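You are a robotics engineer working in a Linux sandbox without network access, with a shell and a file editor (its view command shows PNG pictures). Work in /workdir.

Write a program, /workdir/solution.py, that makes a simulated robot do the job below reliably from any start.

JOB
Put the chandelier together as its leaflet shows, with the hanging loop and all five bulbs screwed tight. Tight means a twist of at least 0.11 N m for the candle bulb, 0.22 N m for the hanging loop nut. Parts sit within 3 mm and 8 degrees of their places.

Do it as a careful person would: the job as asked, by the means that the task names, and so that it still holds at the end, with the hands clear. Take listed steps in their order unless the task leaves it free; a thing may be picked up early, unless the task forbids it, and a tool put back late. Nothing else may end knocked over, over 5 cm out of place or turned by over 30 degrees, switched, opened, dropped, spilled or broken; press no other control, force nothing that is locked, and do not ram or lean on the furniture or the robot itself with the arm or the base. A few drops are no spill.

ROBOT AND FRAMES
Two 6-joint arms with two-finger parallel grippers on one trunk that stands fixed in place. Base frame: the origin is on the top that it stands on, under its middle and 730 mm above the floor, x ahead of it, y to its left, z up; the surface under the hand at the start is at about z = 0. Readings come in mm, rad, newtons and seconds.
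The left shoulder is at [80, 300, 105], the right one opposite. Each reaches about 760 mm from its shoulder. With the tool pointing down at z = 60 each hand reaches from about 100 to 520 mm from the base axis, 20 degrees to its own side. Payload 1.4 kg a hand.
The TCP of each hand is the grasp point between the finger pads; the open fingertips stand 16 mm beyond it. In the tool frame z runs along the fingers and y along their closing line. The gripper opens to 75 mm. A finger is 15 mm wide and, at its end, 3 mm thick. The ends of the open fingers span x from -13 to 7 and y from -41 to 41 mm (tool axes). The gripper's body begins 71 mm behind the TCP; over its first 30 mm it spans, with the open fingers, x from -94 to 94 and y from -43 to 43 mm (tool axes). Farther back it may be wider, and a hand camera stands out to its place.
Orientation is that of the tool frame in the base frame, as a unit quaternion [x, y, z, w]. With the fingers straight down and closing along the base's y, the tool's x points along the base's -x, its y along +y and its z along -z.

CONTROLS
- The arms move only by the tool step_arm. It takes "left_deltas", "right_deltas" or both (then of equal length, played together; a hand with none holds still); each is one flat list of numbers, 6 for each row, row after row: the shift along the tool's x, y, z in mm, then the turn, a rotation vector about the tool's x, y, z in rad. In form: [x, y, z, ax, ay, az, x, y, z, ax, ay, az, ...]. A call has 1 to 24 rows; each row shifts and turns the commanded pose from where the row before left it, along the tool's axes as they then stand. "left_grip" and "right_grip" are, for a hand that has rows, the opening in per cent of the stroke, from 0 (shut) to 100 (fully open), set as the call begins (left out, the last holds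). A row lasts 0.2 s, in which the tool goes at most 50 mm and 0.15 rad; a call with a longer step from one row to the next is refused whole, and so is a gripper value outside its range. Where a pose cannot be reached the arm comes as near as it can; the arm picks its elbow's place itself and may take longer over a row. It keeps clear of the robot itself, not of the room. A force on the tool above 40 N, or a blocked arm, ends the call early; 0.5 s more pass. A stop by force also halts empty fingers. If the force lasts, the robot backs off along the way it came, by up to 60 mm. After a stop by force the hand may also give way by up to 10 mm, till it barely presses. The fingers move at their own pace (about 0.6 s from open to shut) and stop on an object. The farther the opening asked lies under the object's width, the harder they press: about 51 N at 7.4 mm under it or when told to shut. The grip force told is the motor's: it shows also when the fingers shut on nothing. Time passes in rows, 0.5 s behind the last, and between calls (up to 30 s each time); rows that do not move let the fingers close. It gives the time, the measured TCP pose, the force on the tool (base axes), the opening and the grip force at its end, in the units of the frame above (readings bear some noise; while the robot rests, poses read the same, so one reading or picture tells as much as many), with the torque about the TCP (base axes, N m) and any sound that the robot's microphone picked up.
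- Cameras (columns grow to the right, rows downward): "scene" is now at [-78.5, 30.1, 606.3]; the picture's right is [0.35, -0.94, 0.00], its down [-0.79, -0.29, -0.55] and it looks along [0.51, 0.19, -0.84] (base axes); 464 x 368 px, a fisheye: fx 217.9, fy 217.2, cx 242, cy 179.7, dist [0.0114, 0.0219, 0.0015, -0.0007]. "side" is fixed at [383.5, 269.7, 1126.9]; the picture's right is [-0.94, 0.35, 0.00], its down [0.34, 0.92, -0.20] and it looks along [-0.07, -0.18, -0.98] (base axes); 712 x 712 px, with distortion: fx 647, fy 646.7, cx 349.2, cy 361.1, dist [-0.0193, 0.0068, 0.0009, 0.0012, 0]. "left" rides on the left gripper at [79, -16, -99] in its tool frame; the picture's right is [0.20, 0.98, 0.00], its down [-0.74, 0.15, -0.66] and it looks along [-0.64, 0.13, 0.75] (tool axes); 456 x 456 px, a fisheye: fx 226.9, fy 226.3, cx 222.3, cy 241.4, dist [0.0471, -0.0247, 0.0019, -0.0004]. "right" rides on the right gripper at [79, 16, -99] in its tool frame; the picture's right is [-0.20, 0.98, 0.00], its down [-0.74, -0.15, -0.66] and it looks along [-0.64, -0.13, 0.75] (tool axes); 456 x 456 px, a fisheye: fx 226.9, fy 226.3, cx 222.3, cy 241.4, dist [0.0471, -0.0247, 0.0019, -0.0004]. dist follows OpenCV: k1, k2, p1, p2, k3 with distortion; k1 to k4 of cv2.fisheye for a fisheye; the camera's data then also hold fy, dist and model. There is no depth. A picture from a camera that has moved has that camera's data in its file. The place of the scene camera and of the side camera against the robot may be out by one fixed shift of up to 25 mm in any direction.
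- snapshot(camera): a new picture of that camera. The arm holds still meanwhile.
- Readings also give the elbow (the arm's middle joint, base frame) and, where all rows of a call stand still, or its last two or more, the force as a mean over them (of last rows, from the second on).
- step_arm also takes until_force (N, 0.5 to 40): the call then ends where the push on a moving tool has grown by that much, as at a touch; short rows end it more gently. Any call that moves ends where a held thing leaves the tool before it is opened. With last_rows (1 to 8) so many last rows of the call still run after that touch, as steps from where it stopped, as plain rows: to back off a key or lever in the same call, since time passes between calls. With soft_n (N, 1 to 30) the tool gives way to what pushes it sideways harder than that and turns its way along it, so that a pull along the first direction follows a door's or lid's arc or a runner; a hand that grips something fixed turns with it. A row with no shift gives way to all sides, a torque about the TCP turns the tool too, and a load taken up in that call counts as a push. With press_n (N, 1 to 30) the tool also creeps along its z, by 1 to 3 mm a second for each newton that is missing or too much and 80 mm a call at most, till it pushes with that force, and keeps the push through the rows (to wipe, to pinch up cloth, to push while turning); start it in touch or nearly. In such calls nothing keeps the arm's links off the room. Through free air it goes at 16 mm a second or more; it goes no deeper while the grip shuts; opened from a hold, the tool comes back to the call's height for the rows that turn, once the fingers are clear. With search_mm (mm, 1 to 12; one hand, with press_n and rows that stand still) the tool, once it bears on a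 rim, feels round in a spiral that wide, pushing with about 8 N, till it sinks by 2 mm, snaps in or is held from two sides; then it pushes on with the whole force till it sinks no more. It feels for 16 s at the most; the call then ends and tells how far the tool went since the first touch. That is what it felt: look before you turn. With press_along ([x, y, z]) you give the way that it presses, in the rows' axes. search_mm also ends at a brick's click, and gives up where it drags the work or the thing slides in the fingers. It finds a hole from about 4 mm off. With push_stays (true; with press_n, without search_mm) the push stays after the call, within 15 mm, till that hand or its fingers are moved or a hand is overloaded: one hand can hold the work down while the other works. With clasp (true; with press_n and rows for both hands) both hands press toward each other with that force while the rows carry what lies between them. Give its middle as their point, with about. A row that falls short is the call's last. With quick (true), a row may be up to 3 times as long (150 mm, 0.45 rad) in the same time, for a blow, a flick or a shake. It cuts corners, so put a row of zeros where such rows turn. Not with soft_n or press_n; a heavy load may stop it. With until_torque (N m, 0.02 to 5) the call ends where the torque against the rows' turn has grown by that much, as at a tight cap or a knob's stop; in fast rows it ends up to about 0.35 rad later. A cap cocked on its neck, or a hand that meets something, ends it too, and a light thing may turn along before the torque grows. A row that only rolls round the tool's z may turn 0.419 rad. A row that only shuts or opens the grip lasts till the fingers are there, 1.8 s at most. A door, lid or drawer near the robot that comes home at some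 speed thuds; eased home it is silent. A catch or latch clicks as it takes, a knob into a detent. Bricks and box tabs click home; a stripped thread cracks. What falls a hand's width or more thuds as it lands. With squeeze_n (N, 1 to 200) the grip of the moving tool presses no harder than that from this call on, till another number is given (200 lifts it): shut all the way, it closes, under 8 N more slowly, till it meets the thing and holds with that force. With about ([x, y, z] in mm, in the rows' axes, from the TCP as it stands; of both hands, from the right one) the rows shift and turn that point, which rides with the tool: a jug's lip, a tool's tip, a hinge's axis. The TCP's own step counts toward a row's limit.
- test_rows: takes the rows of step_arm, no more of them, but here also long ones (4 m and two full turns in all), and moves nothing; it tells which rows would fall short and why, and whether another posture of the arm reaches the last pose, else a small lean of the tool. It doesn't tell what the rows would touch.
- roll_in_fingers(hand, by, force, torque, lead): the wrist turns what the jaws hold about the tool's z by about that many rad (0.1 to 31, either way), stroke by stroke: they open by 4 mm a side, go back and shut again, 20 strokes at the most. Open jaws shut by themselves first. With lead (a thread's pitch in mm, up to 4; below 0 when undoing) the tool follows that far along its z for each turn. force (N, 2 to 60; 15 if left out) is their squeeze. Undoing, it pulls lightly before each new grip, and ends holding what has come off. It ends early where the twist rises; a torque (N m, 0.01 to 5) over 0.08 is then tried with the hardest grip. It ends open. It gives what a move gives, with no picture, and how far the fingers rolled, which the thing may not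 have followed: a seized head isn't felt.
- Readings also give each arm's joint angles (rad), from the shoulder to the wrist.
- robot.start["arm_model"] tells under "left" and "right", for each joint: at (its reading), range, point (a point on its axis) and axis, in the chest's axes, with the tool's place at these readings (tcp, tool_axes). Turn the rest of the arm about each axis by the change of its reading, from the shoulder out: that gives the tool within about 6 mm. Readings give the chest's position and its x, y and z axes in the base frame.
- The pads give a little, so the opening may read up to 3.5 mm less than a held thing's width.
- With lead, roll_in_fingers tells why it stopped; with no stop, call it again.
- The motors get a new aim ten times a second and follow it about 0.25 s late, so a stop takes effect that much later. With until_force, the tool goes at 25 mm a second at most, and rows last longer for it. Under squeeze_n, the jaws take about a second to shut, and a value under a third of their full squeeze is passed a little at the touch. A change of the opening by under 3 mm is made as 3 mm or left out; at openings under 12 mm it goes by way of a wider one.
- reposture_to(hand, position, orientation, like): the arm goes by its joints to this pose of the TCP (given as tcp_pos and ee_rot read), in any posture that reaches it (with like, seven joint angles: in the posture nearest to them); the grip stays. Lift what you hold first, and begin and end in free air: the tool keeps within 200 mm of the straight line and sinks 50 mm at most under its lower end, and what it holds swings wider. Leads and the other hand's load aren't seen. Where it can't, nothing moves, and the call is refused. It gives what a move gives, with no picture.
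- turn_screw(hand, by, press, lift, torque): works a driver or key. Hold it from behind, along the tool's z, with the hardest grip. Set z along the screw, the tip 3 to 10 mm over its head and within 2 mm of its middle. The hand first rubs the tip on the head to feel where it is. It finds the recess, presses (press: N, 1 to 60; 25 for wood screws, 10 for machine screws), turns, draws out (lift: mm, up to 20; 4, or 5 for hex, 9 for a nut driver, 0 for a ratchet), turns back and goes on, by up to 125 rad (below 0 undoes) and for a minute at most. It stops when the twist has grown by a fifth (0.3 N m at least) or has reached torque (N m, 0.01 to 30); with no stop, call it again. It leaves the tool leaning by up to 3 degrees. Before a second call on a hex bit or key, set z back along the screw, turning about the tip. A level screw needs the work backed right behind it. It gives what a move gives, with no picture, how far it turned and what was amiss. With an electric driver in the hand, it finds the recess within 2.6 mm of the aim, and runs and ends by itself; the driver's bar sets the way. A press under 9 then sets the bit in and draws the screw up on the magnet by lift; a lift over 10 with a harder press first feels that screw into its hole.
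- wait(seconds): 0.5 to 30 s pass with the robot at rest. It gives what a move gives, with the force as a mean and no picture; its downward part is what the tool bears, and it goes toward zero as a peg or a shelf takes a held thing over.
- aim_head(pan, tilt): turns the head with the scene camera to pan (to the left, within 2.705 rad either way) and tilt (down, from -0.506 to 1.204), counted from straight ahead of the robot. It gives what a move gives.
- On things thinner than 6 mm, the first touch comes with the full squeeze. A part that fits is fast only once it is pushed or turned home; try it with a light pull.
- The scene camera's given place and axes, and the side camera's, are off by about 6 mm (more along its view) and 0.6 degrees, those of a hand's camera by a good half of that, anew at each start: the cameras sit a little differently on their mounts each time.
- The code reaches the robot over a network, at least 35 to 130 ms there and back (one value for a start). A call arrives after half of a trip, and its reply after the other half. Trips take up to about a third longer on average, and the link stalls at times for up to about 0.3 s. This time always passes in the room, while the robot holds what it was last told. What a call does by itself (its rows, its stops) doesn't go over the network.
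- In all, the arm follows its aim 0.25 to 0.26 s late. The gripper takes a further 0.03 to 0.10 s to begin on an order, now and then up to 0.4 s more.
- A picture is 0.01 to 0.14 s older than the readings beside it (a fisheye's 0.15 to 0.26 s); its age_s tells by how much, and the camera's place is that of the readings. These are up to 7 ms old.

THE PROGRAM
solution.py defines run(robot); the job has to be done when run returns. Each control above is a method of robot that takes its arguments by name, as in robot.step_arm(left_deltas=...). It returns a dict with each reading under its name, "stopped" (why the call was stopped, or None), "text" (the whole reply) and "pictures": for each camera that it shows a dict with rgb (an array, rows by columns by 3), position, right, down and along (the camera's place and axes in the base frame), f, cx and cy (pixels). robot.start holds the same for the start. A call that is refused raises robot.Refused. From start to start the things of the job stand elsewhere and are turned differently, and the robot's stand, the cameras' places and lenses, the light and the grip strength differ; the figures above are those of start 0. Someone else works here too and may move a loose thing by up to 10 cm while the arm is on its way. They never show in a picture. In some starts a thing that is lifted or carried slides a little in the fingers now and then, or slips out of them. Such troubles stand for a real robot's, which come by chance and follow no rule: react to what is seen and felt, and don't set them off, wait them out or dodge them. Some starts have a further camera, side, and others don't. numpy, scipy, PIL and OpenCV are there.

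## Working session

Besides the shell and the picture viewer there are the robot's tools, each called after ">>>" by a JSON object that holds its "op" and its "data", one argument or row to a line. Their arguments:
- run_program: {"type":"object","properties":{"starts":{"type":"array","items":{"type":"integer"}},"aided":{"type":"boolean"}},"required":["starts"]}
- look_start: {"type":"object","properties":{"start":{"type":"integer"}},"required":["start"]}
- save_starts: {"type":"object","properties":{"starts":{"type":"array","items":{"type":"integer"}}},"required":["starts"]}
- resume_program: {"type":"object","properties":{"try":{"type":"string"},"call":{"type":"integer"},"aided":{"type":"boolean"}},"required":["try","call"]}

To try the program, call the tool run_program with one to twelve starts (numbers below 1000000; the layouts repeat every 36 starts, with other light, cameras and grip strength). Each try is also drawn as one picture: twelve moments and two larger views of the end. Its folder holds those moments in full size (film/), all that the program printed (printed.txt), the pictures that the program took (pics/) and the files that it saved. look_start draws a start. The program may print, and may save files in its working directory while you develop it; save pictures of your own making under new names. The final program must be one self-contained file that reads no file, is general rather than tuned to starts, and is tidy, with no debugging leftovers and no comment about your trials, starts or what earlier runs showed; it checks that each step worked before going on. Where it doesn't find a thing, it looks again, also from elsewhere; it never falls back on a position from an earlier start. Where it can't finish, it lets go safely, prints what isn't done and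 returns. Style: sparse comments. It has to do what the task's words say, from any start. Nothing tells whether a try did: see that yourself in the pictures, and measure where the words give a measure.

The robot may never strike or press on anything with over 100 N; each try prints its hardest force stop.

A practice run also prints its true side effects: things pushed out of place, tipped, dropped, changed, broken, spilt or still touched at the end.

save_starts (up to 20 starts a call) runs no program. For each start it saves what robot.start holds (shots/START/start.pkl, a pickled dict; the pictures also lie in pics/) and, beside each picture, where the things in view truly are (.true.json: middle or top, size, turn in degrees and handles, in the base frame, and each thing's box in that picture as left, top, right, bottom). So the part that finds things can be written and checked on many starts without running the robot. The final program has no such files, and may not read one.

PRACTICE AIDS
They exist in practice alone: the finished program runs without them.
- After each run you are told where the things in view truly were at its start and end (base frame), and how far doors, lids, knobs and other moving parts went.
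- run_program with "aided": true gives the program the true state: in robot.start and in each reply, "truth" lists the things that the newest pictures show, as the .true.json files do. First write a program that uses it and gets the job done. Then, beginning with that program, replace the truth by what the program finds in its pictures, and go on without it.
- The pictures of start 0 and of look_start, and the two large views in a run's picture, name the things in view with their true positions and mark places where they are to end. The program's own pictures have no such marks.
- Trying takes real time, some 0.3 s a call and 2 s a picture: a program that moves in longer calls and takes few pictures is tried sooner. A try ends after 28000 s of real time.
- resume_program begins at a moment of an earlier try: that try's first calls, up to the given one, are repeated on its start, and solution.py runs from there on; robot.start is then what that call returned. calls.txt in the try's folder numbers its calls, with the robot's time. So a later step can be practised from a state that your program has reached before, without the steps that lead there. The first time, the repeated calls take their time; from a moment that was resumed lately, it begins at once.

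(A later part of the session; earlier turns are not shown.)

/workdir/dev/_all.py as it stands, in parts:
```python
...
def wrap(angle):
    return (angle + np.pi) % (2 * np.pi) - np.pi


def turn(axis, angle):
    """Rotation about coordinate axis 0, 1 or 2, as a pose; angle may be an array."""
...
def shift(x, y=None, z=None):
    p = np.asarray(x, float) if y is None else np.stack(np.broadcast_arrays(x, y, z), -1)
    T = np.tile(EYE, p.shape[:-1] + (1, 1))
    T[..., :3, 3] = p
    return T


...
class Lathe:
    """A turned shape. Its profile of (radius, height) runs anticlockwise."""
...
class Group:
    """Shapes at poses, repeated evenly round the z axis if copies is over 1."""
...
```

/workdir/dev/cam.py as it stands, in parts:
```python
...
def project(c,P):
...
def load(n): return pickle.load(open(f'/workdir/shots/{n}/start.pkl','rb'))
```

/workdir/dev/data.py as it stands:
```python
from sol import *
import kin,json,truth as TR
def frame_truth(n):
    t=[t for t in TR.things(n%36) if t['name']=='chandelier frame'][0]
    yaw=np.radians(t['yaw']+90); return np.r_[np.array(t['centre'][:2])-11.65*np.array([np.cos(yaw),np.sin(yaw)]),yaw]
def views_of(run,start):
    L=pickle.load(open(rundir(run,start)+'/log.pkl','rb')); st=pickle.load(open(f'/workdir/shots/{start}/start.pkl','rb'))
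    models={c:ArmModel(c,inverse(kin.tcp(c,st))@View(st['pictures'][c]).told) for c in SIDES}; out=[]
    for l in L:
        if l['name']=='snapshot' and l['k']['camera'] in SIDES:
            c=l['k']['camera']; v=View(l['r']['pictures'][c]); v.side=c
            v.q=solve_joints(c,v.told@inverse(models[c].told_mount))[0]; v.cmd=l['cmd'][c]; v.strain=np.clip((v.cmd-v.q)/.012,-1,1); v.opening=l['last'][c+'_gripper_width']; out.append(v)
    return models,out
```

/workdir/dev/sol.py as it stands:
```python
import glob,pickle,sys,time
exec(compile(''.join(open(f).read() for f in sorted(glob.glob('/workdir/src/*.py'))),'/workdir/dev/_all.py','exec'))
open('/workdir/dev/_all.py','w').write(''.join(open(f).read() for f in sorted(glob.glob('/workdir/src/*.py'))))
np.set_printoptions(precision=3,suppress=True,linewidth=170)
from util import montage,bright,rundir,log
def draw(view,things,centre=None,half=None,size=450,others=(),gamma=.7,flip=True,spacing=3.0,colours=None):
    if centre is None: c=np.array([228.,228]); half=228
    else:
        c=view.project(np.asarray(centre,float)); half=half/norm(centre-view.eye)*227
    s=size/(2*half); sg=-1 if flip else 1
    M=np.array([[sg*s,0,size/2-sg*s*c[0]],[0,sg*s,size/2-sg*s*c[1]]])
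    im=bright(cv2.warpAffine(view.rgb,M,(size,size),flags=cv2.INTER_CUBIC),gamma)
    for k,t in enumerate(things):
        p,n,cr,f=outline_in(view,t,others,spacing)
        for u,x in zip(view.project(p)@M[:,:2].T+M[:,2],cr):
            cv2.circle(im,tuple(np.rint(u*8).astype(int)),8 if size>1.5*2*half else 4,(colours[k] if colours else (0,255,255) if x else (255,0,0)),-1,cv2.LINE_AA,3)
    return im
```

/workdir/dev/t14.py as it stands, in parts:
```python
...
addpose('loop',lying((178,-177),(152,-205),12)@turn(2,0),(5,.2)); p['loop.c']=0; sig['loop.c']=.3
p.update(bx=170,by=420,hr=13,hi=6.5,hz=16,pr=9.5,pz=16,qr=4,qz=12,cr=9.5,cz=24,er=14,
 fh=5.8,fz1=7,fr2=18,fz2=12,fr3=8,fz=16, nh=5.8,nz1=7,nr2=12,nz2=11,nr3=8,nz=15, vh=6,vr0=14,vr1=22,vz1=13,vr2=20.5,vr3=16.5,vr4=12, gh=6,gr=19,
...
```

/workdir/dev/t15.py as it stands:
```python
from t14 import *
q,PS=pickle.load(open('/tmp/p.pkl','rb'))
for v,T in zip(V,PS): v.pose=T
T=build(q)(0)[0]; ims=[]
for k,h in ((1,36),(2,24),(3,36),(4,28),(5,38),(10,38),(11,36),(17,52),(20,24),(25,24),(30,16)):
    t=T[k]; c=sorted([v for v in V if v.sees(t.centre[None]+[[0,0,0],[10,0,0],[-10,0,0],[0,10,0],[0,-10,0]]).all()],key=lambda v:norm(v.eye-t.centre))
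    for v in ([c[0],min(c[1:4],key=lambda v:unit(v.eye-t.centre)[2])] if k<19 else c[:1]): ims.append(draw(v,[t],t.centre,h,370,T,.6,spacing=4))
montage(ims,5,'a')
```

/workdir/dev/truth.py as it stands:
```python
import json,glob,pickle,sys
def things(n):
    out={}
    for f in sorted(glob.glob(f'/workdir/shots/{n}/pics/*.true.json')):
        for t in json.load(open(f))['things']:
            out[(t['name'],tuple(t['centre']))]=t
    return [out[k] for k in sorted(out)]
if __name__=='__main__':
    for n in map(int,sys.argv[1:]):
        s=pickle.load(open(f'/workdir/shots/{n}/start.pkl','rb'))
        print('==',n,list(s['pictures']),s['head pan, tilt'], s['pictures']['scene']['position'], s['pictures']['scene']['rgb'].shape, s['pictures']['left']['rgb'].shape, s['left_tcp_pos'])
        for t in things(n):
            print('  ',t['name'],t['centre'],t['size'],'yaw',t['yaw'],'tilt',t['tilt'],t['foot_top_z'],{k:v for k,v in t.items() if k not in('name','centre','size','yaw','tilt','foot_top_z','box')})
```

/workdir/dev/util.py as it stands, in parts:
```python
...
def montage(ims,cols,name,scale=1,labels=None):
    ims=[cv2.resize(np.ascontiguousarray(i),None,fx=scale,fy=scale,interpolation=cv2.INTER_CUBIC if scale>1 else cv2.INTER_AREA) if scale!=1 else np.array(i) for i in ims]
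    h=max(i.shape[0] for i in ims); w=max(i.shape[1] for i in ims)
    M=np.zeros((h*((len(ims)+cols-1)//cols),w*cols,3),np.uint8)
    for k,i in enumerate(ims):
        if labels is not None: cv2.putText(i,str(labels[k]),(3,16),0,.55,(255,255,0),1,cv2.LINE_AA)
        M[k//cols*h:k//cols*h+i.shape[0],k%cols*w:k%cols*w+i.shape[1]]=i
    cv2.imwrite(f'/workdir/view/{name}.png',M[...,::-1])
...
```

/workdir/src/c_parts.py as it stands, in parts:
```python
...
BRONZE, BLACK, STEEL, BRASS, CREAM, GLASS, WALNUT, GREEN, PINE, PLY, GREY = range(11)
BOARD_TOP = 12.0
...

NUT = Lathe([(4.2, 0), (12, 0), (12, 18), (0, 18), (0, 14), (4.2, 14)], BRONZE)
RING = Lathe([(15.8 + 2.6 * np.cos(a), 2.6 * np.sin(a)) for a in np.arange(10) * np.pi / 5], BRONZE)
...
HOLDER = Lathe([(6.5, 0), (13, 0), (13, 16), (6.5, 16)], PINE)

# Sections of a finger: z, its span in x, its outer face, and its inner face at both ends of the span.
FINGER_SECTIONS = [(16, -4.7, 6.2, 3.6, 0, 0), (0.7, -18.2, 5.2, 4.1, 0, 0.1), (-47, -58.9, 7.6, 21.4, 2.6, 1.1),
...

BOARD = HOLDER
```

View /workdir/runs/008_start0/film.png

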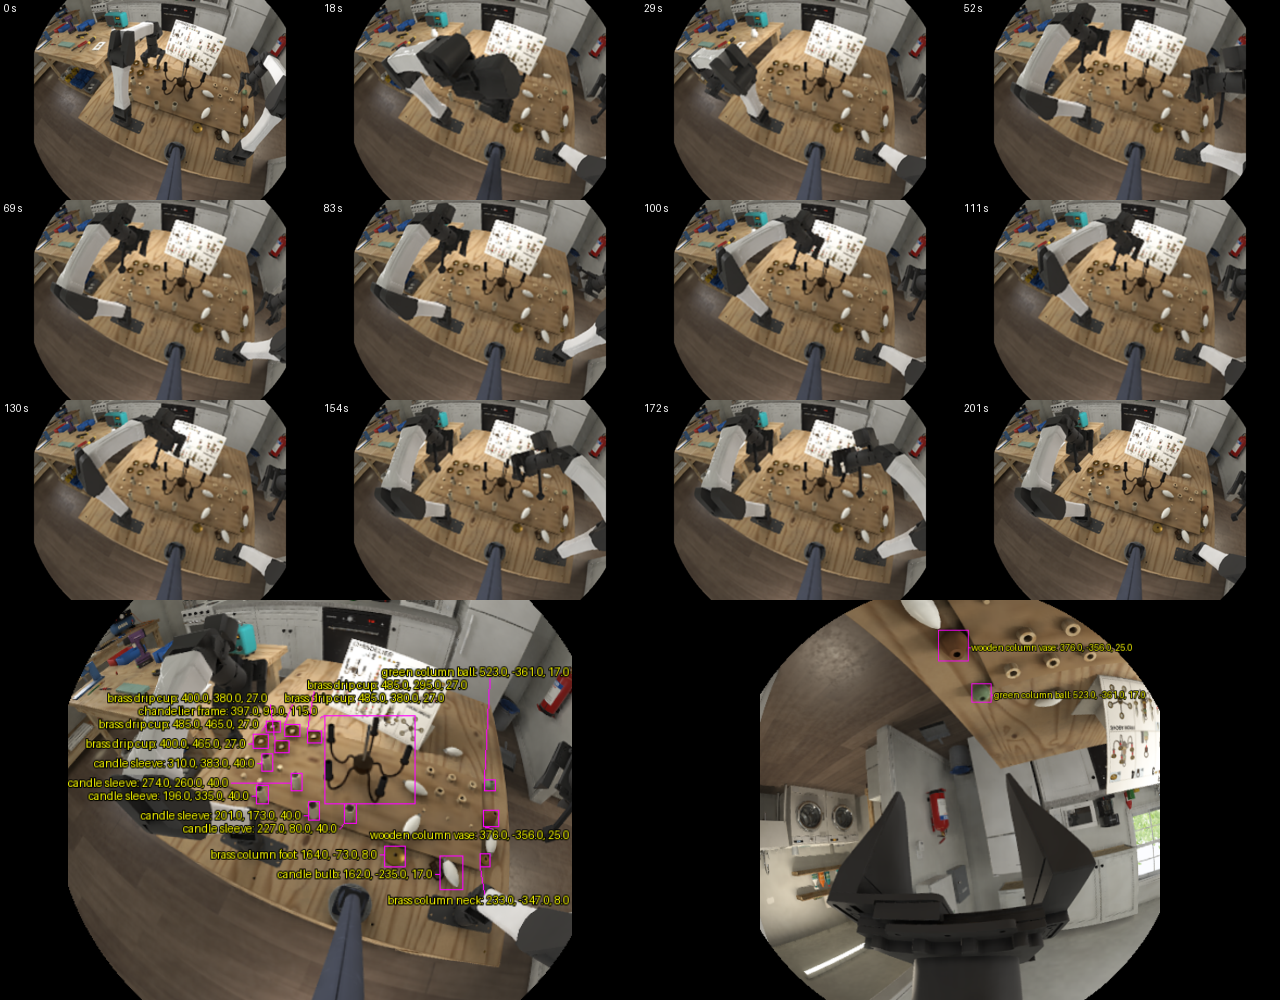

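View /workdir/view/leaf.png

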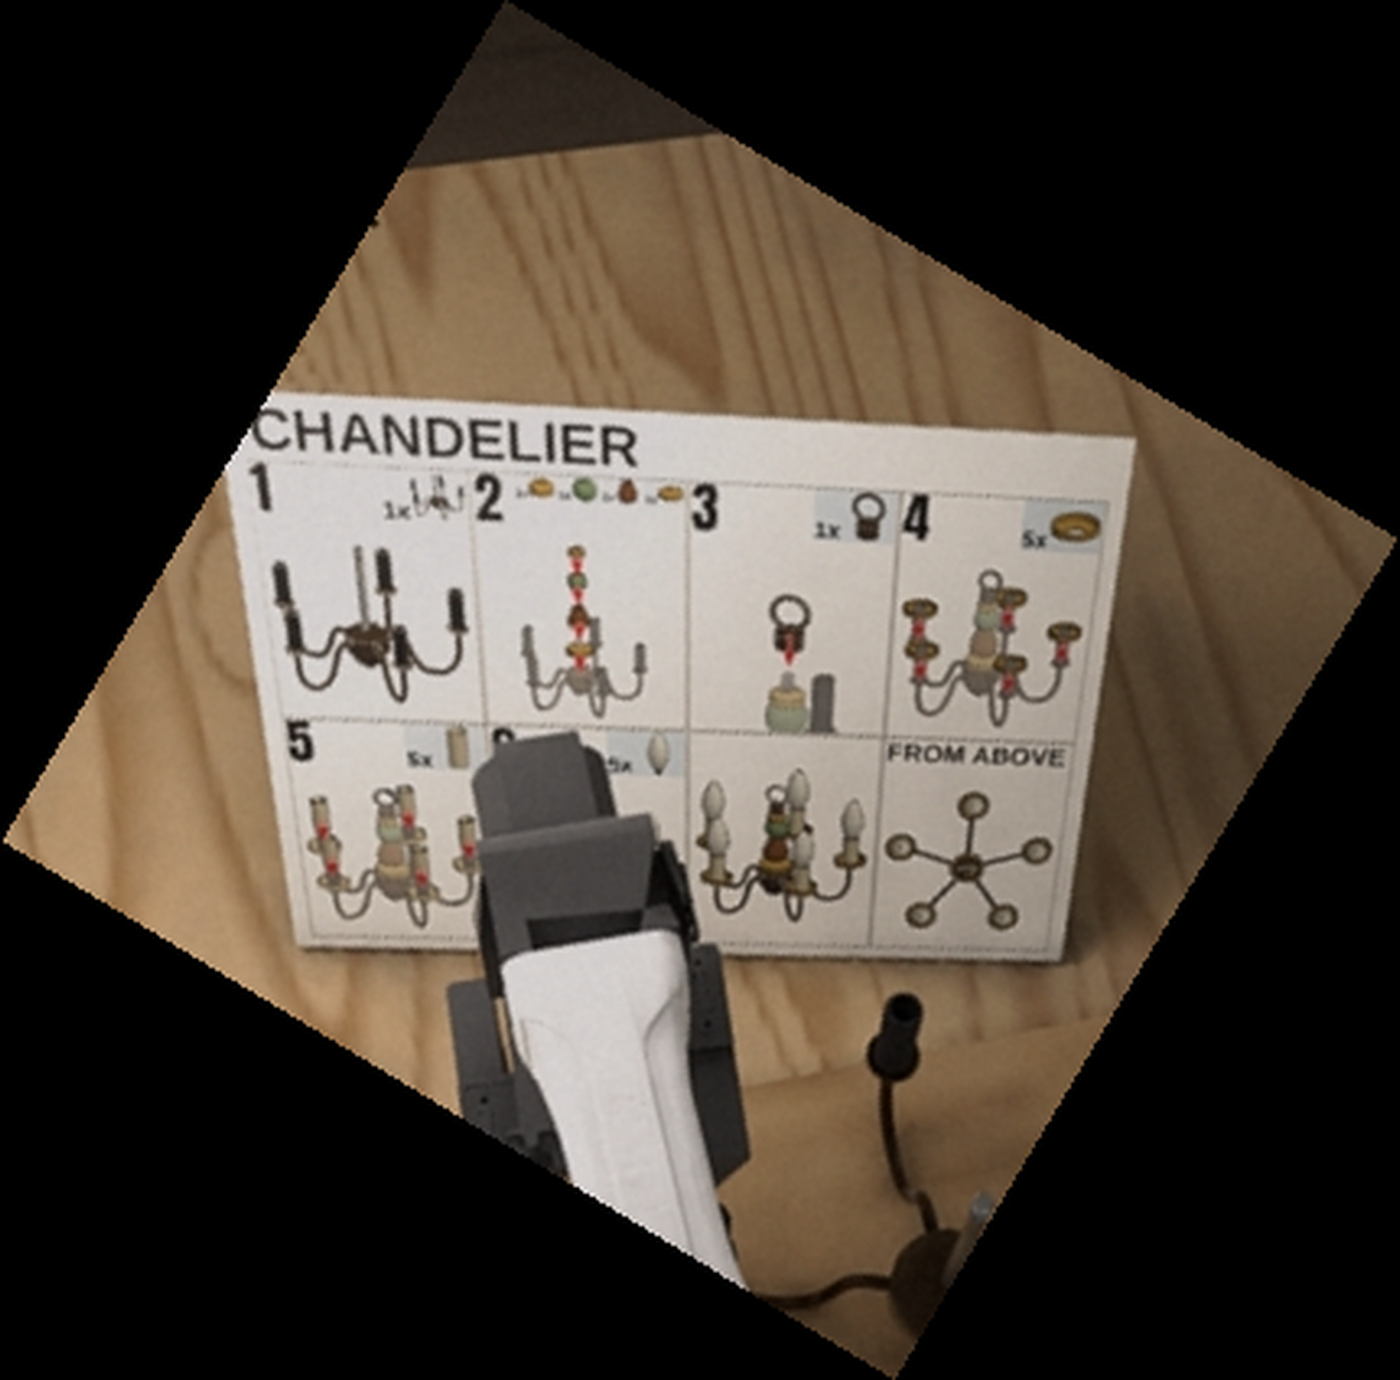

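```bash
cd /workdir/dev && cat cam.py && cat > t17.py <<'EOF'
from util import *
import pickle,truth as TR
ims=[];lab=[]
for n in range(36):
    s=pickle.load(open(f'/workdir/shots/{n}/start.pkl','rb'))
    c=s['pictures'].get('side')
    if c is None: continue
    im=c['rgb']; g=cv2.GaussianBlur(im.min(2),(0,0),3)
    # the leaflet: biggest bright blob near the frame
    f=[t for t in TR.things(n) if t['name']=='chandelier frame'][0]['centre']
    p=project(c,np.array([f[0]+290,f[1]-30,90.]))
    x,y=int(p[0]),int(p[1]); pad=np.pad(im,((200,200),(200,200),(0,0)))
    ims.append(pad[y+200-130:y+200+130,x+200-130:x+200+130]); lab.append(n)
print(lab)
montage(ims,5,'a',1.3,lab)
EOF
python3 t17.py
```

```text
import numpy as np, cv2, pickle, json
def project(c,P):
    P=np.asarray(P,float); d=P-np.asarray(c['position'])
    x=d@np.asarray(c['right']); y=d@np.asarray(c['down']); z=d@np.asarray(c['along'])
    k=np.asarray(c.get('dist',[0,0,0,0,0])); fy=c.get('fy',c['f'])
    if c.get('model')=='fisheye':
        r=np.hypot(x,y)+1e-9; t=np.arctan2(r,z); t2=t*t
        td=t*(1+t2*(k[0]+t2*(k[1]+t2*(k[2]+t2*k[3]))))
        u=x/r*td; v=y/r*td
    else:
        a=x/z; b=y/z; r2=a*a+b*b
        k=np.r_[k,np.zeros(5)][:5]
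        g=1+r2*(k[0]+r2*(k[1]+r2*k[4]))
        u=a*g+2*k[2]*a*b+k[3]*(r2+2*a*a); v=b*g+k[2]*(r2+2*b*b)+2*k[3]*a*b
    return np.stack([c['cx']+c['f']*u,c['cy']+fy*v],-1)
def top(c,z=12,x=(-50,750),y=(-750,750),res=1.5):
    X,Y=np.meshgrid(np.arange(x[1],x[0],-res),np.arange(y[1],y[0],-res),indexing='ij')
    uv=project(c,np.stack([X,Y,np.full_like(X,z)],-1)).astype(np.float32)
    return cv2.remap(np.ascontiguousarray(c['rgb']),uv[...,0],uv[...,1],cv2.INTER_CUBIC)
def load(n): return pickle.load(open(f'/workdir/shots/{n}/start.pkl','rb'))
[0, 1, 2, 3, 4, 5, 6, 7, 8, 9, 10, 11, 12, 13, 14, 15, 16, 17, 18, 19, 20, 21, 22, 23, 24, 25, 26, 27, 28, 29, 30, 31, 32, 33, 34, 35]
```

View /workdir/view/a.png

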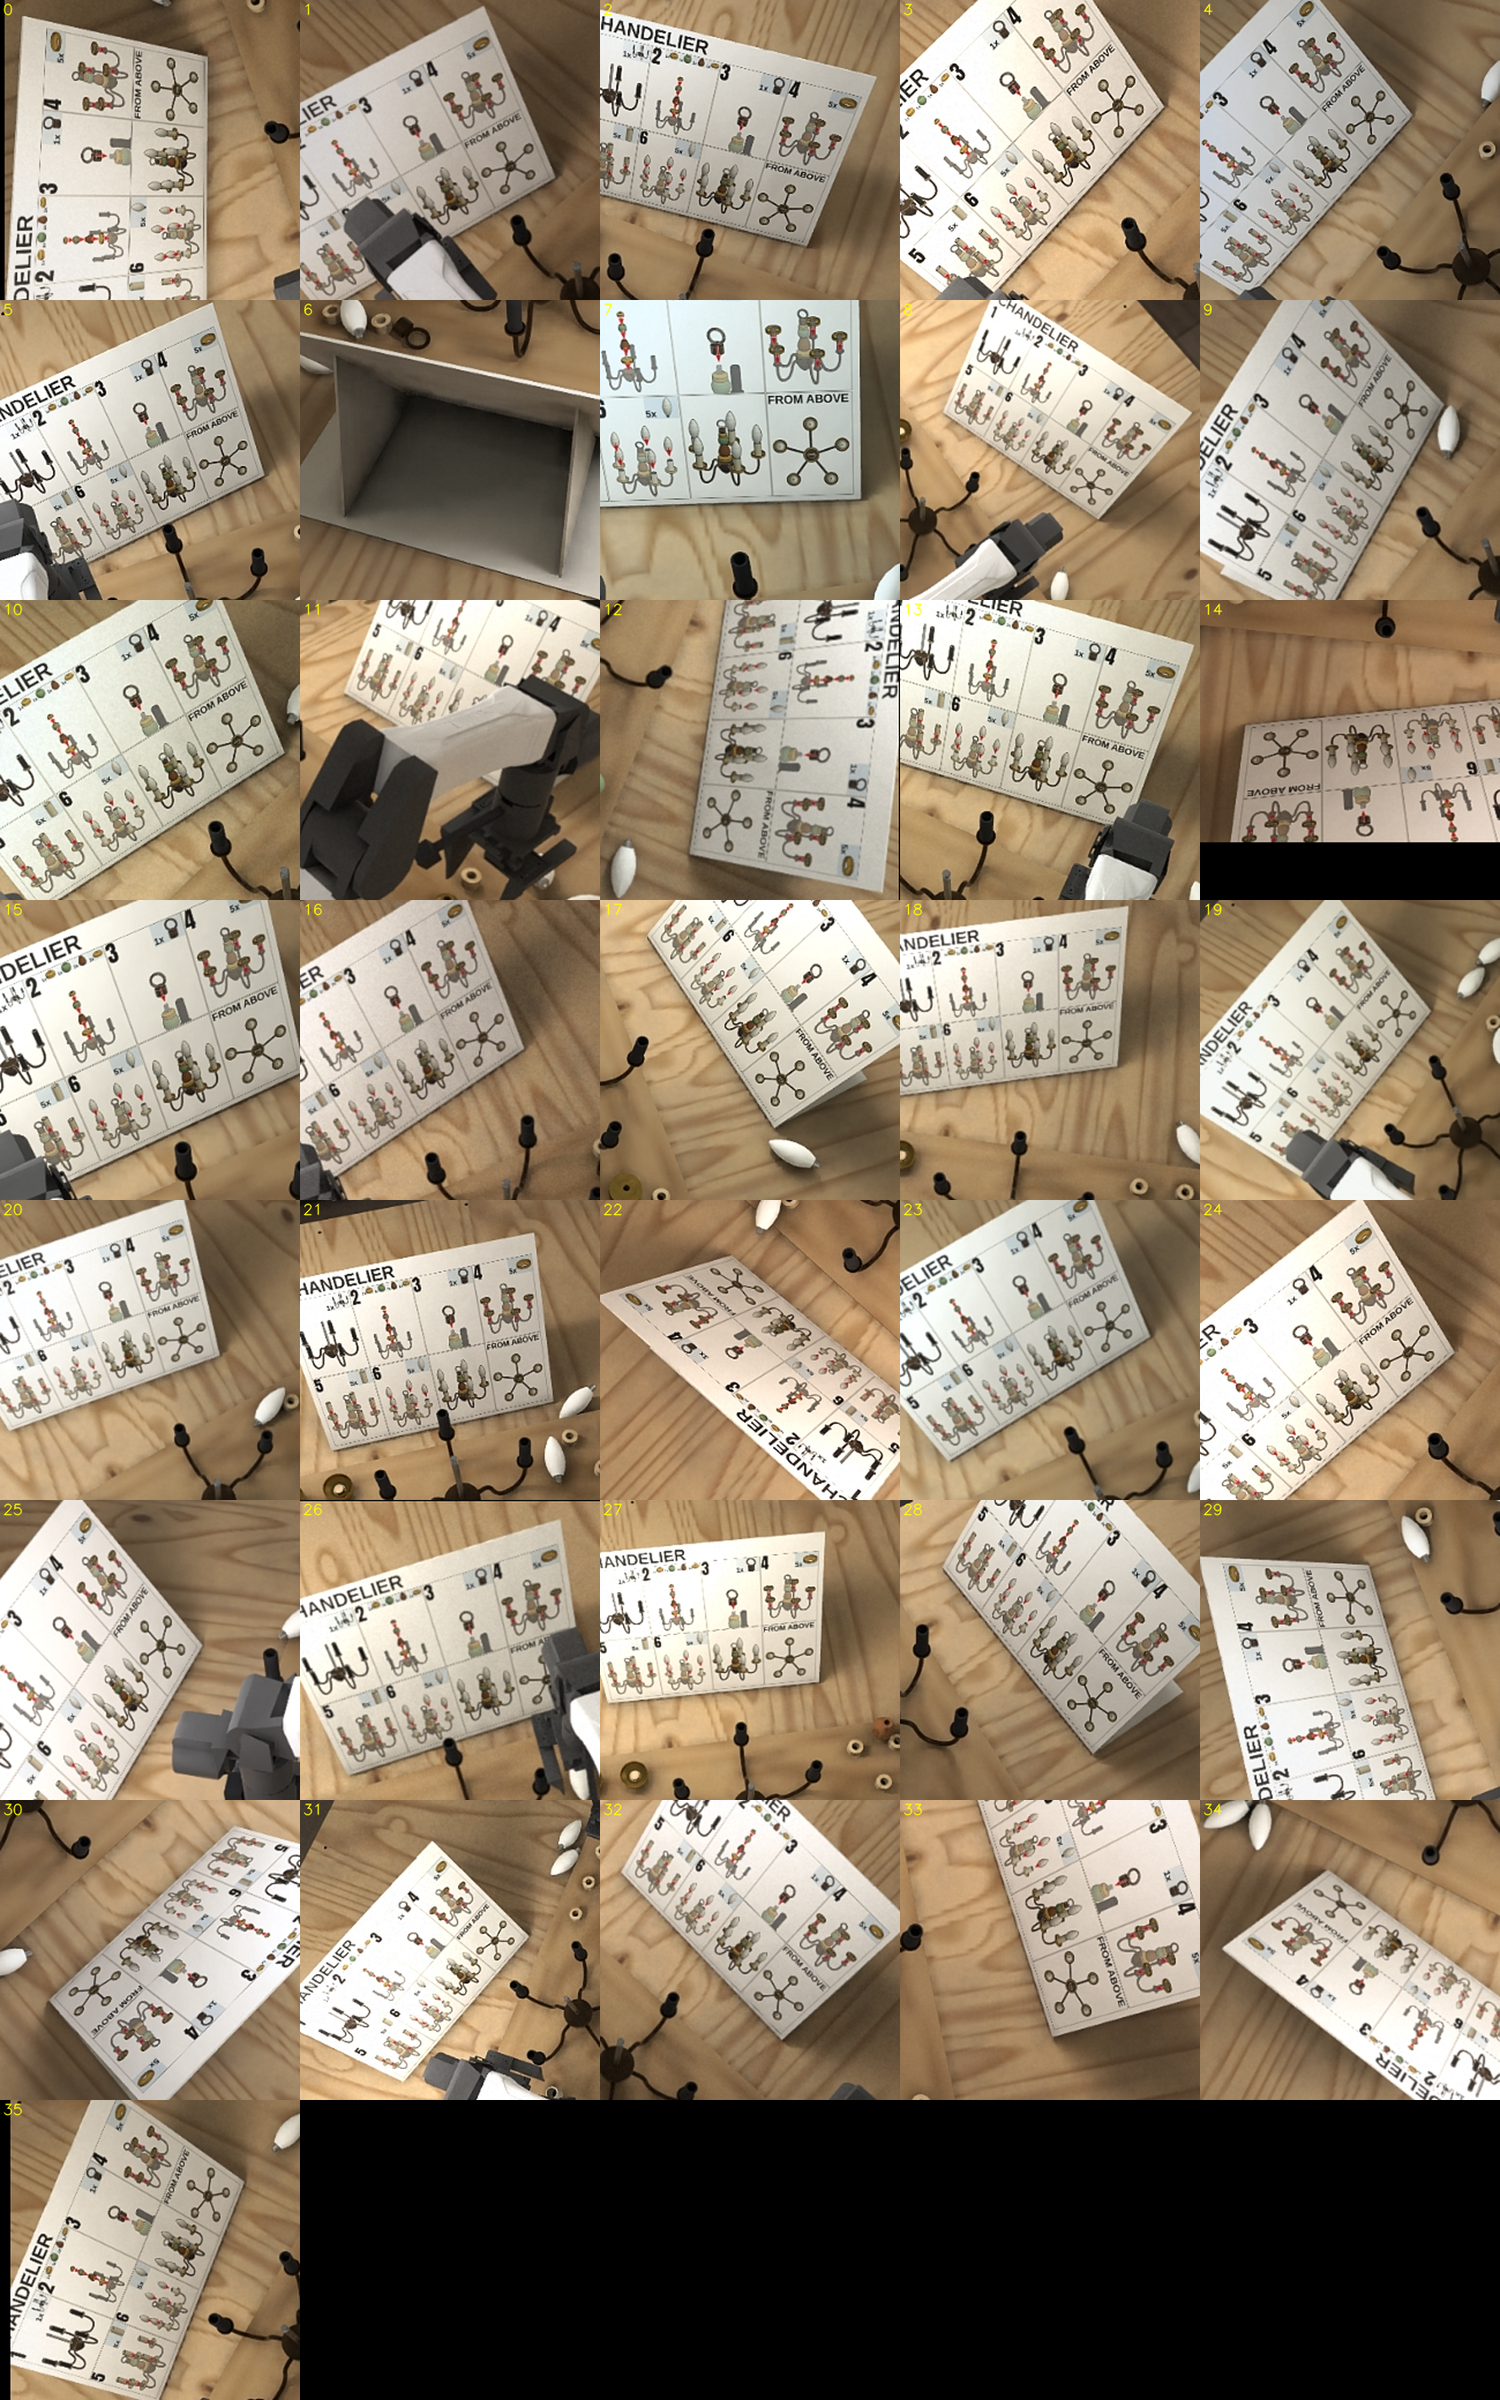

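```bash
cd /workdir/dev && ls /tmp/*.pkl; sed -i 's/^J=dict(holder=.*$/J=dict(holder=[(122,-214),(122,-294),(122,-375),(47,-254),(47,-335)],peg=[(-51,250),(-51,315),(-51,380),(-122,284),(-122,349)],pin=[(-40,-214),(-40,-294),(-40,-374),(-122,-255)],cpeg=[(x-365,y-90) for x,y in CU])/; s/hr=13,hi=6.5,hz=16,pr=9.5,pz=16,qr=4,qz=12,cr=9.5,cz=24,er=14/hr=14,hi=7,hz=18,pr=9,pz=15,qr=4,qz=12,cr=8.3,cz=17,er=13/' t14.py && time python3 t14.py && python3 t15.py
```

```text
/tmp/f.pkl
/tmp/p.pkl
bx=169.0, by=419.5, hr=13.9, hi=7.2, hz=16.3, pr=8.6, pz=14.1, qr=3.9, qz=10.2, cr=7.9, cz=14.1, er=12.8, fh=5.3, fz1=9.0, fr2=18.4, fz2=13.1, fr3=8.1, fz=16.4, nh=5.2, nz1=8.6, nr2=12.5, nz2=11.9, nr3=8.7, nz=15.0, vh=5.2, vr0=15.4, vr1=21.9, vz1=13.8, vr2=20.5, vr3=15.9, vr4=10.9, gh=5.7, gr=19.3, ch=10.7, cr0=13.8, cz1=4.8, ci=25.3, cz2=5.4, cr3=14.1, cz3=2.6, sr=12.6, si=10.8, b0=2.9, b1=5.2, b2=8.9, bz=11.3, b3=10.8, b4=14.6, b5=16.8, b6=17.5, b7=16.3, b8=14.2, b9=10.2, b10=5.5, b11=1.8, bl=87.3, lr=12.9, lz=17.5, lh=5.2, lR=16.1, lt=2.4, lc=35.8, holder0x=-2.1, holder0y=-1.5, holder1x=-2.2, holder1y=-1.4, holder2x=-2.2, holder2y=-0.3, holder3x=-2.0, holder3y=-1.2, holder4x=-2.0, holder4y=-0.3, peg0x=0.6, peg0y=-0.2, peg1x=0.3, peg1y=-0.0, peg2x=0.4, peg2y=-0.0, peg3x=1.0, peg3y=0.9, peg4x=1.1, peg4y=0.5, pin0x=0.3, pin0y=-1.1, pin1x=0.1, pin1y=-0.9, pin2x=0.1, pin2y=-0.9, pin3x=2.1, pin3y=-0.0
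[366.013  90.565  11.809] [[165.3, -72.9, 0.0], [234.6, -346.6, 0.5], [377.3, -355.6, 0.3], [524.3, -360.4, 0.1], [400.7, 380.6, 20.0], [485.8, 380.4, 20.0], [274.4, 260.1, 12.1], [310.0, 383.4, 12.4], [250.9, -366.4, 7.5]]
real	0m50.493s
user	0m52.581s
sys	0m0.627s
```

View /workdir/view/a.png

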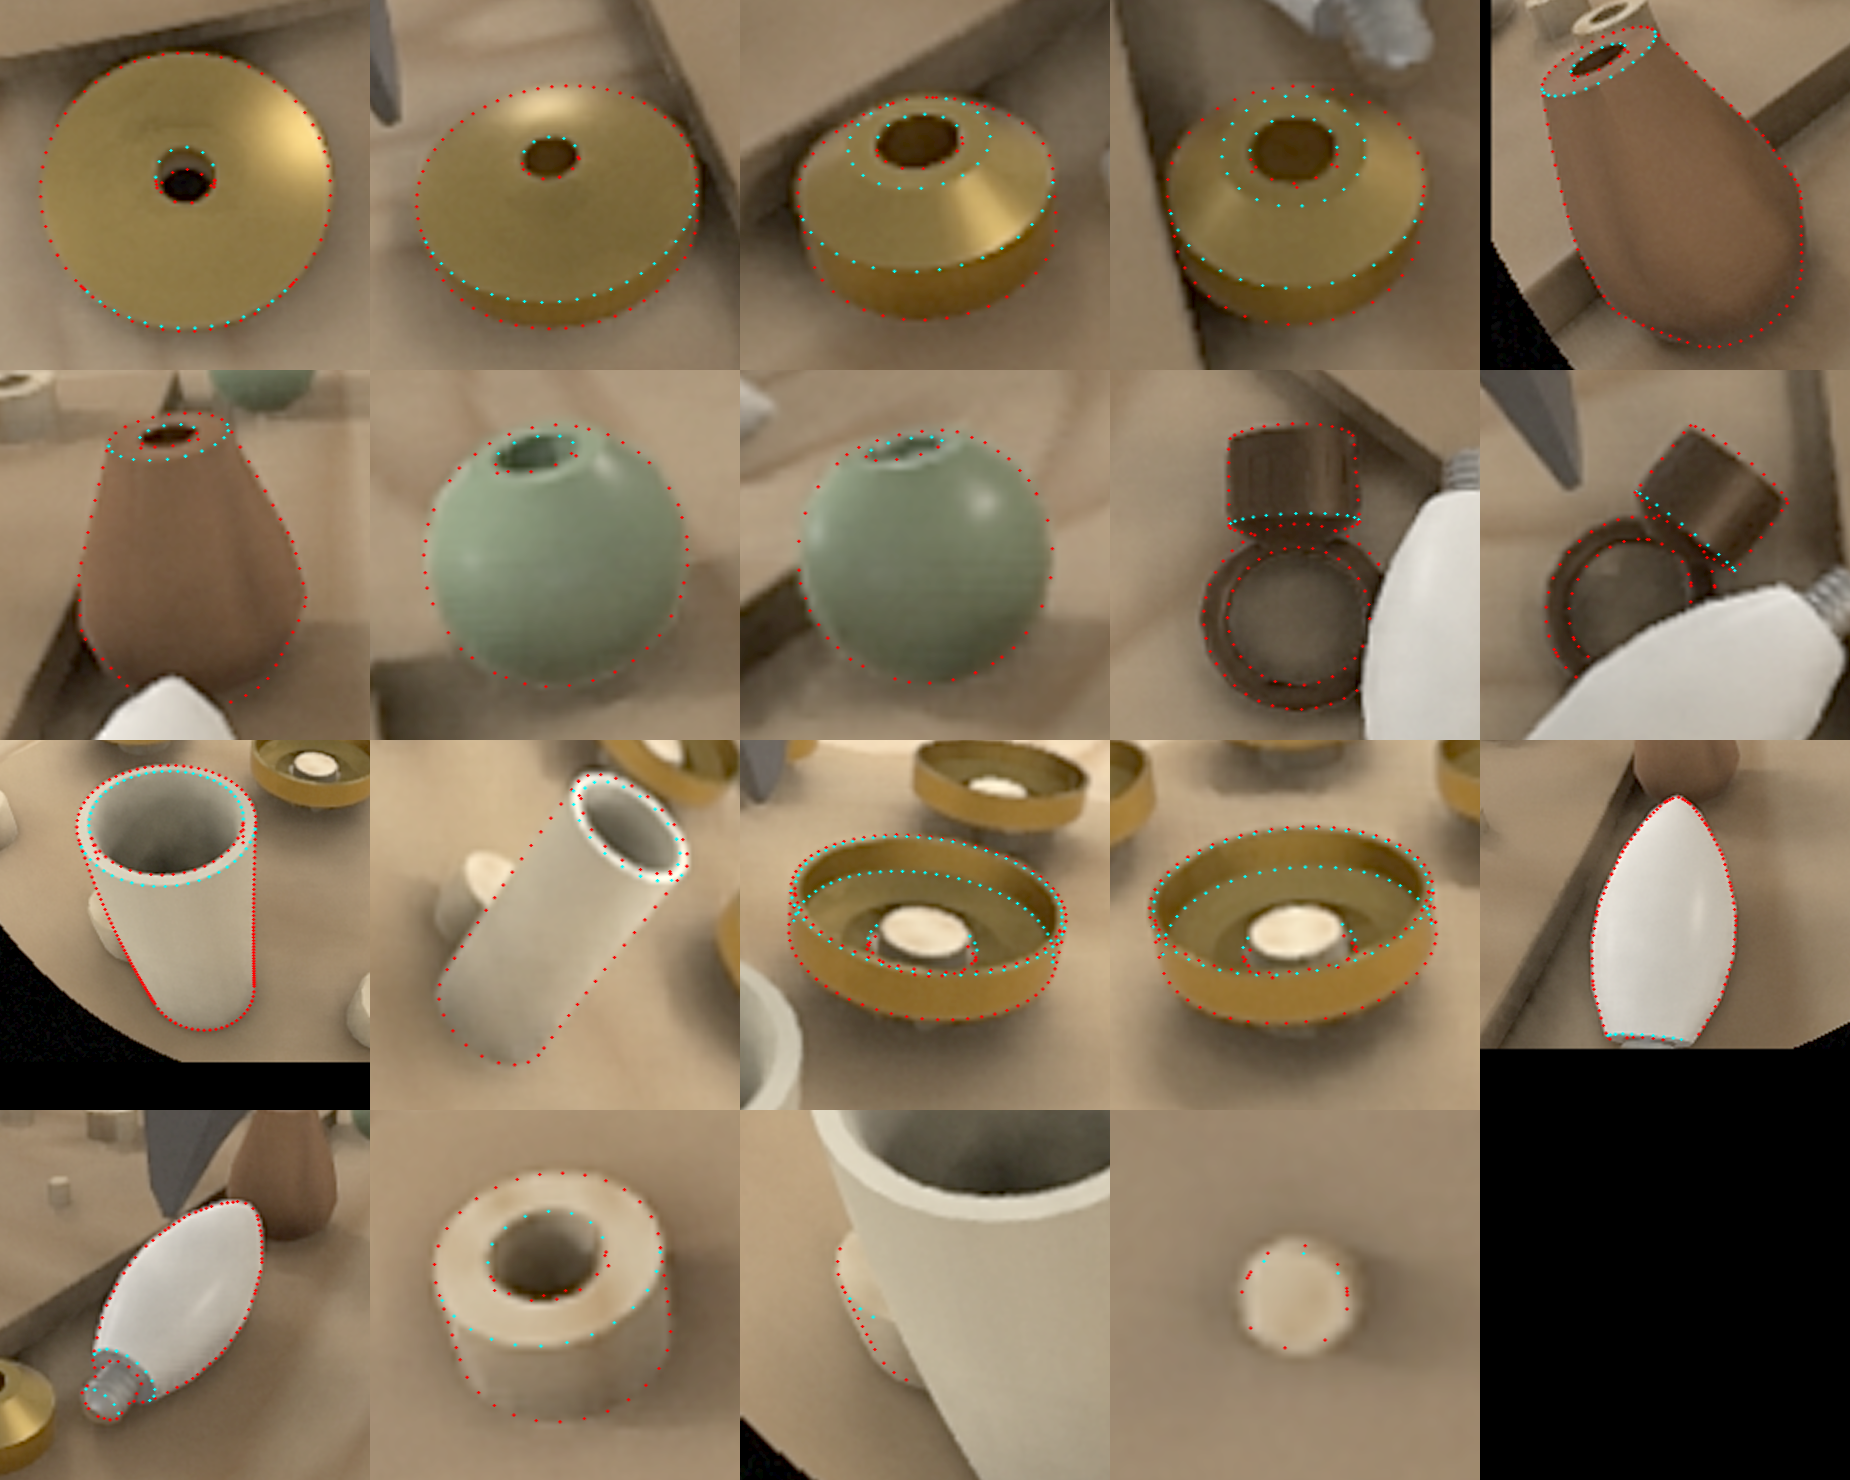

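```bash
cd /workdir && python3 - <<'EOF'
s=open('src/c_parts.py').read()
a=s.index('NUT = Lathe'); b=s.index('# Sections of a finger')
s=s[:a]+'''NUT = Lathe([(5.1, 0), (12.9, 0), (12.9, 17.8), (0, 17.8), (0, 15), (5.1, 15)], BRONZE)
RING = Lathe([(16.1 + 2.5 * np.cos(a), 2.5 * np.sin(a)) for a in np.arange(10) * np.pi / 5], BRONZE)
RING_HEIGHT = 35.7
SHAPES = {
    "foot": Lathe([(5.3, 0), (27, 0), (27, 8.9), (18.4, 13), (8.1, 16.2), (5.3, 16.2)], BRASS),
    "vase": Lathe([(5.3, 0), (15.3, 0), (21.9, 13.7), (20.5, 24), (15.9, 37), (10.9, 50), (5.3, 50)], WALNUT),
    "ball": Lathe([(5.5, 0)] + [(19.2 * np.cos(a), 17 + 19.2 * np.sin(a)) for a in np.linspace(-1.087, 1.087, 11)]
                  + [(5.5, 34)], GREEN),
    "neck": Lathe([(5.3, 0), (16, 0), (16, 8.5), (12.5, 11.9), (8.7, 15), (5.3, 15)], BRASS),
    "loop": Group([(NUT, EYE), (RING, shift(0, 0, RING_HEIGHT) @ turn(0, np.pi / 2))]),
    "cup": Lathe([(10.8, 0), (13.7, 0), (26, 4.7), (26, 14), (25, 14), (25, 5.3), (14, 2.7), (10.8, 2.7)], BRASS),
    "sleeve": Lathe([(10.8, 0), (12.5, 0), (12.5, 56), (10.8, 56)], CREAM),
    "bulb": Group([(Lathe([(0, 0), (3.2, 0), (5.1, 1.8), (5.1, 11), (0, 11)], STEEL), EYE),
                   (Lathe([(0, 11), (8.9, 11), (10.9, 15), (14.7, 24), (16.9, 34), (17.5, 44), (16.3, 54), (14.1, 64),
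                           (10.1, 74), (5.3, 83), (1.7, 87.2), (0, 87.2)], GLASS), EYE)]),
}

BOARD_SIZE = np.array([169.5, 420.0])
PEGS = [(Lathe([(7.2, 0), (14, 0), (14, 16.2), (7.2, 16.2)], PINE),
         [(120, -215), (120, -295), (120, -375), (45, -255), (45, -335)]),
        (Lathe([(0, 0), (4, 0), (4, 10), (0, 10)], PINE), [(-40, -215), (-40, -295), (-40, -375), (-120, -255)]),
        (Lathe([(0, 0), (8.6, 0), (8.6, 14), (0, 14)], PINE),
         [(-50.5, 250), (-50.5, 315), (-50.5, 380), (-121, 285), (-121, 350)]),
        (Lathe([(0, 0), (12.8, 0), (12.8, 8), (8, 8), (8, 14), (0, 14)], PINE),
         [(35, 290), (35, 375), (120, 205), (120, 290), (120, 375)])]
BOARD = Group([(box((*-BOARD_SIZE, -BOARD_TOP), (*BOARD_SIZE, 0), PLY), EYE)]
              + [(peg, shift(x, y, 0)) for peg, spots in PEGS for x, y in spots])

'''+s[b:]
s=s.replace('\n\nBOARD = HOLDER\n','')
open('src/c_parts.py','w').write(s.rstrip('\n')+'\n\n\n')
EOF
cat > dev/t18.py <<'EOF'
from data import *
import truth as TR
# board pose from the cups, frame place on the board
loc=np.array(sorted([(35,290),(35,375),(120,205),(120,290),(120,375)]),float)
def board_truth(n):
    C=np.array([t['centre'][:2] for t in TR.things(n%36) if t['name']=='brass drip cup']); best=None
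    for yaw in np.radians(np.arange(-30,30,.05)):
        R=turn(2,yaw)[:2,:2]; P=loc@R.T; o=C.mean(0)-P.mean(0); e=norm(P[:,None]+o-C,axis=2).min(1).sum()
        if best is None or e<best[0]: best=(e,np.r_[o,yaw],len(C))
    return best
if __name__=='__main__':
  for n in range(36):
    e,b,k=board_truth(n); f=frame_truth(n); print(n,k,round(e,1),b[:2].round(),np.degrees(b[2]).round(1),(turn(2,-b[2])[:2,:2]@(f[:2]-b[:2])).round(),np.degrees(wrap((f[2]-b[2])*5)/5).round())
EOF
cd dev && python3 t18.py
```

```text
0 5 0.0 [365.  90.] 0.0 [20.  0.] -0.0
1 5 0.0 [315. 140.] 0.0 [20.  0.] -0.0
2 5 0.0 [365.  90.] 0.0 [20.  0.] -0.0
3 5 0.2 [362.  93.] -0.6 [21.  0.] -0.0
4 5 1.8 [378. 101.] 1.7 [  6. -34.] 33.0
5 5 0.1 [365. 106.] -1.3 [20. -0.] 0.0
6 5 1.7 [405. -13.] -0.9 [21. -0.] -0.0
7 5 0.0 [365.  90.] 0.0 [20.  0.] -0.0
8 5 0.3 [ 369. -109.] -2.0 [41. -4.] -0.0
9 5 0.0 [365.  90.] 0.0 [20.  0.] -0.0
10 5 1.6 [357.  38.] 0.9 [20.  0.] 0.0
11 5 0.0 [365. -10.] 0.0 [-45.  11.] -33.0
12 5 0.0 [365.  90.] 0.0 [20.  0.] -0.0
13 5 1.6 [373. -90.] 0.9 [21.  0.] 0.0
14 5 1.3 [374.  94.] 0.2 [20.  0.] -0.0
15 5 1.6 [370. 114.] -1.6 [19.  1.] -0.0
16 5 0.0 [365.  90.] 0.0 [ 57. -27.] 34.0
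17 5 0.0 [365.  90.] 0.0 [20.  0.] -0.0
18 5 0.0 [365.  90.] 0.0 [20.  0.] -0.0
19 5 0.0 [357.  93.] 0.0 [31. 14.] -34.0
20 5 0.0 [365.  90.] 0.0 [20.  0.] -0.0
21 5 0.0 [365.  90.] 0.0 [20.  0.] -0.0
22 5 0.0 [365. -10.] 0.0 [ 16. -34.] -4.0
23 5 0.0 [365.  90.] 0.0 [20.  0.] -0.0
24 5 0.0 [365.  90.] 0.0 [20.  0.] -0.0
25 5 1.8 [358.  63.] -4.4 [21. -0.] 0.0
26 5 0.0 [ 365. -110.] 0.0 [20.  0.] -0.0
27 5 0.0 [365.  90.] 0.0 [20.  0.] -0.0
28 5 1.6 [353.  85.] 1.1 [30.  2.] 29.0
29 5 1.3 [379.  23.] 1.9 [4. 3.] -18.0
30 5 0.0 [365. -10.] 0.0 [20.  0.] -0.0
31 5 1.3 [369.  99.] 0.2 [21.  0.] -0.0
32 5 0.0 [365. -10.] 0.0 [20.  0.] -0.0
33 5 0.0 [365. 140.] 0.0 [20.  0.] -0.0
34 5 0.0 [365.  90.] 0.0 [20.  0.] -0.0
35 5 0.0 [365.  90.] 0.0 [62. -5.] 16.0
```

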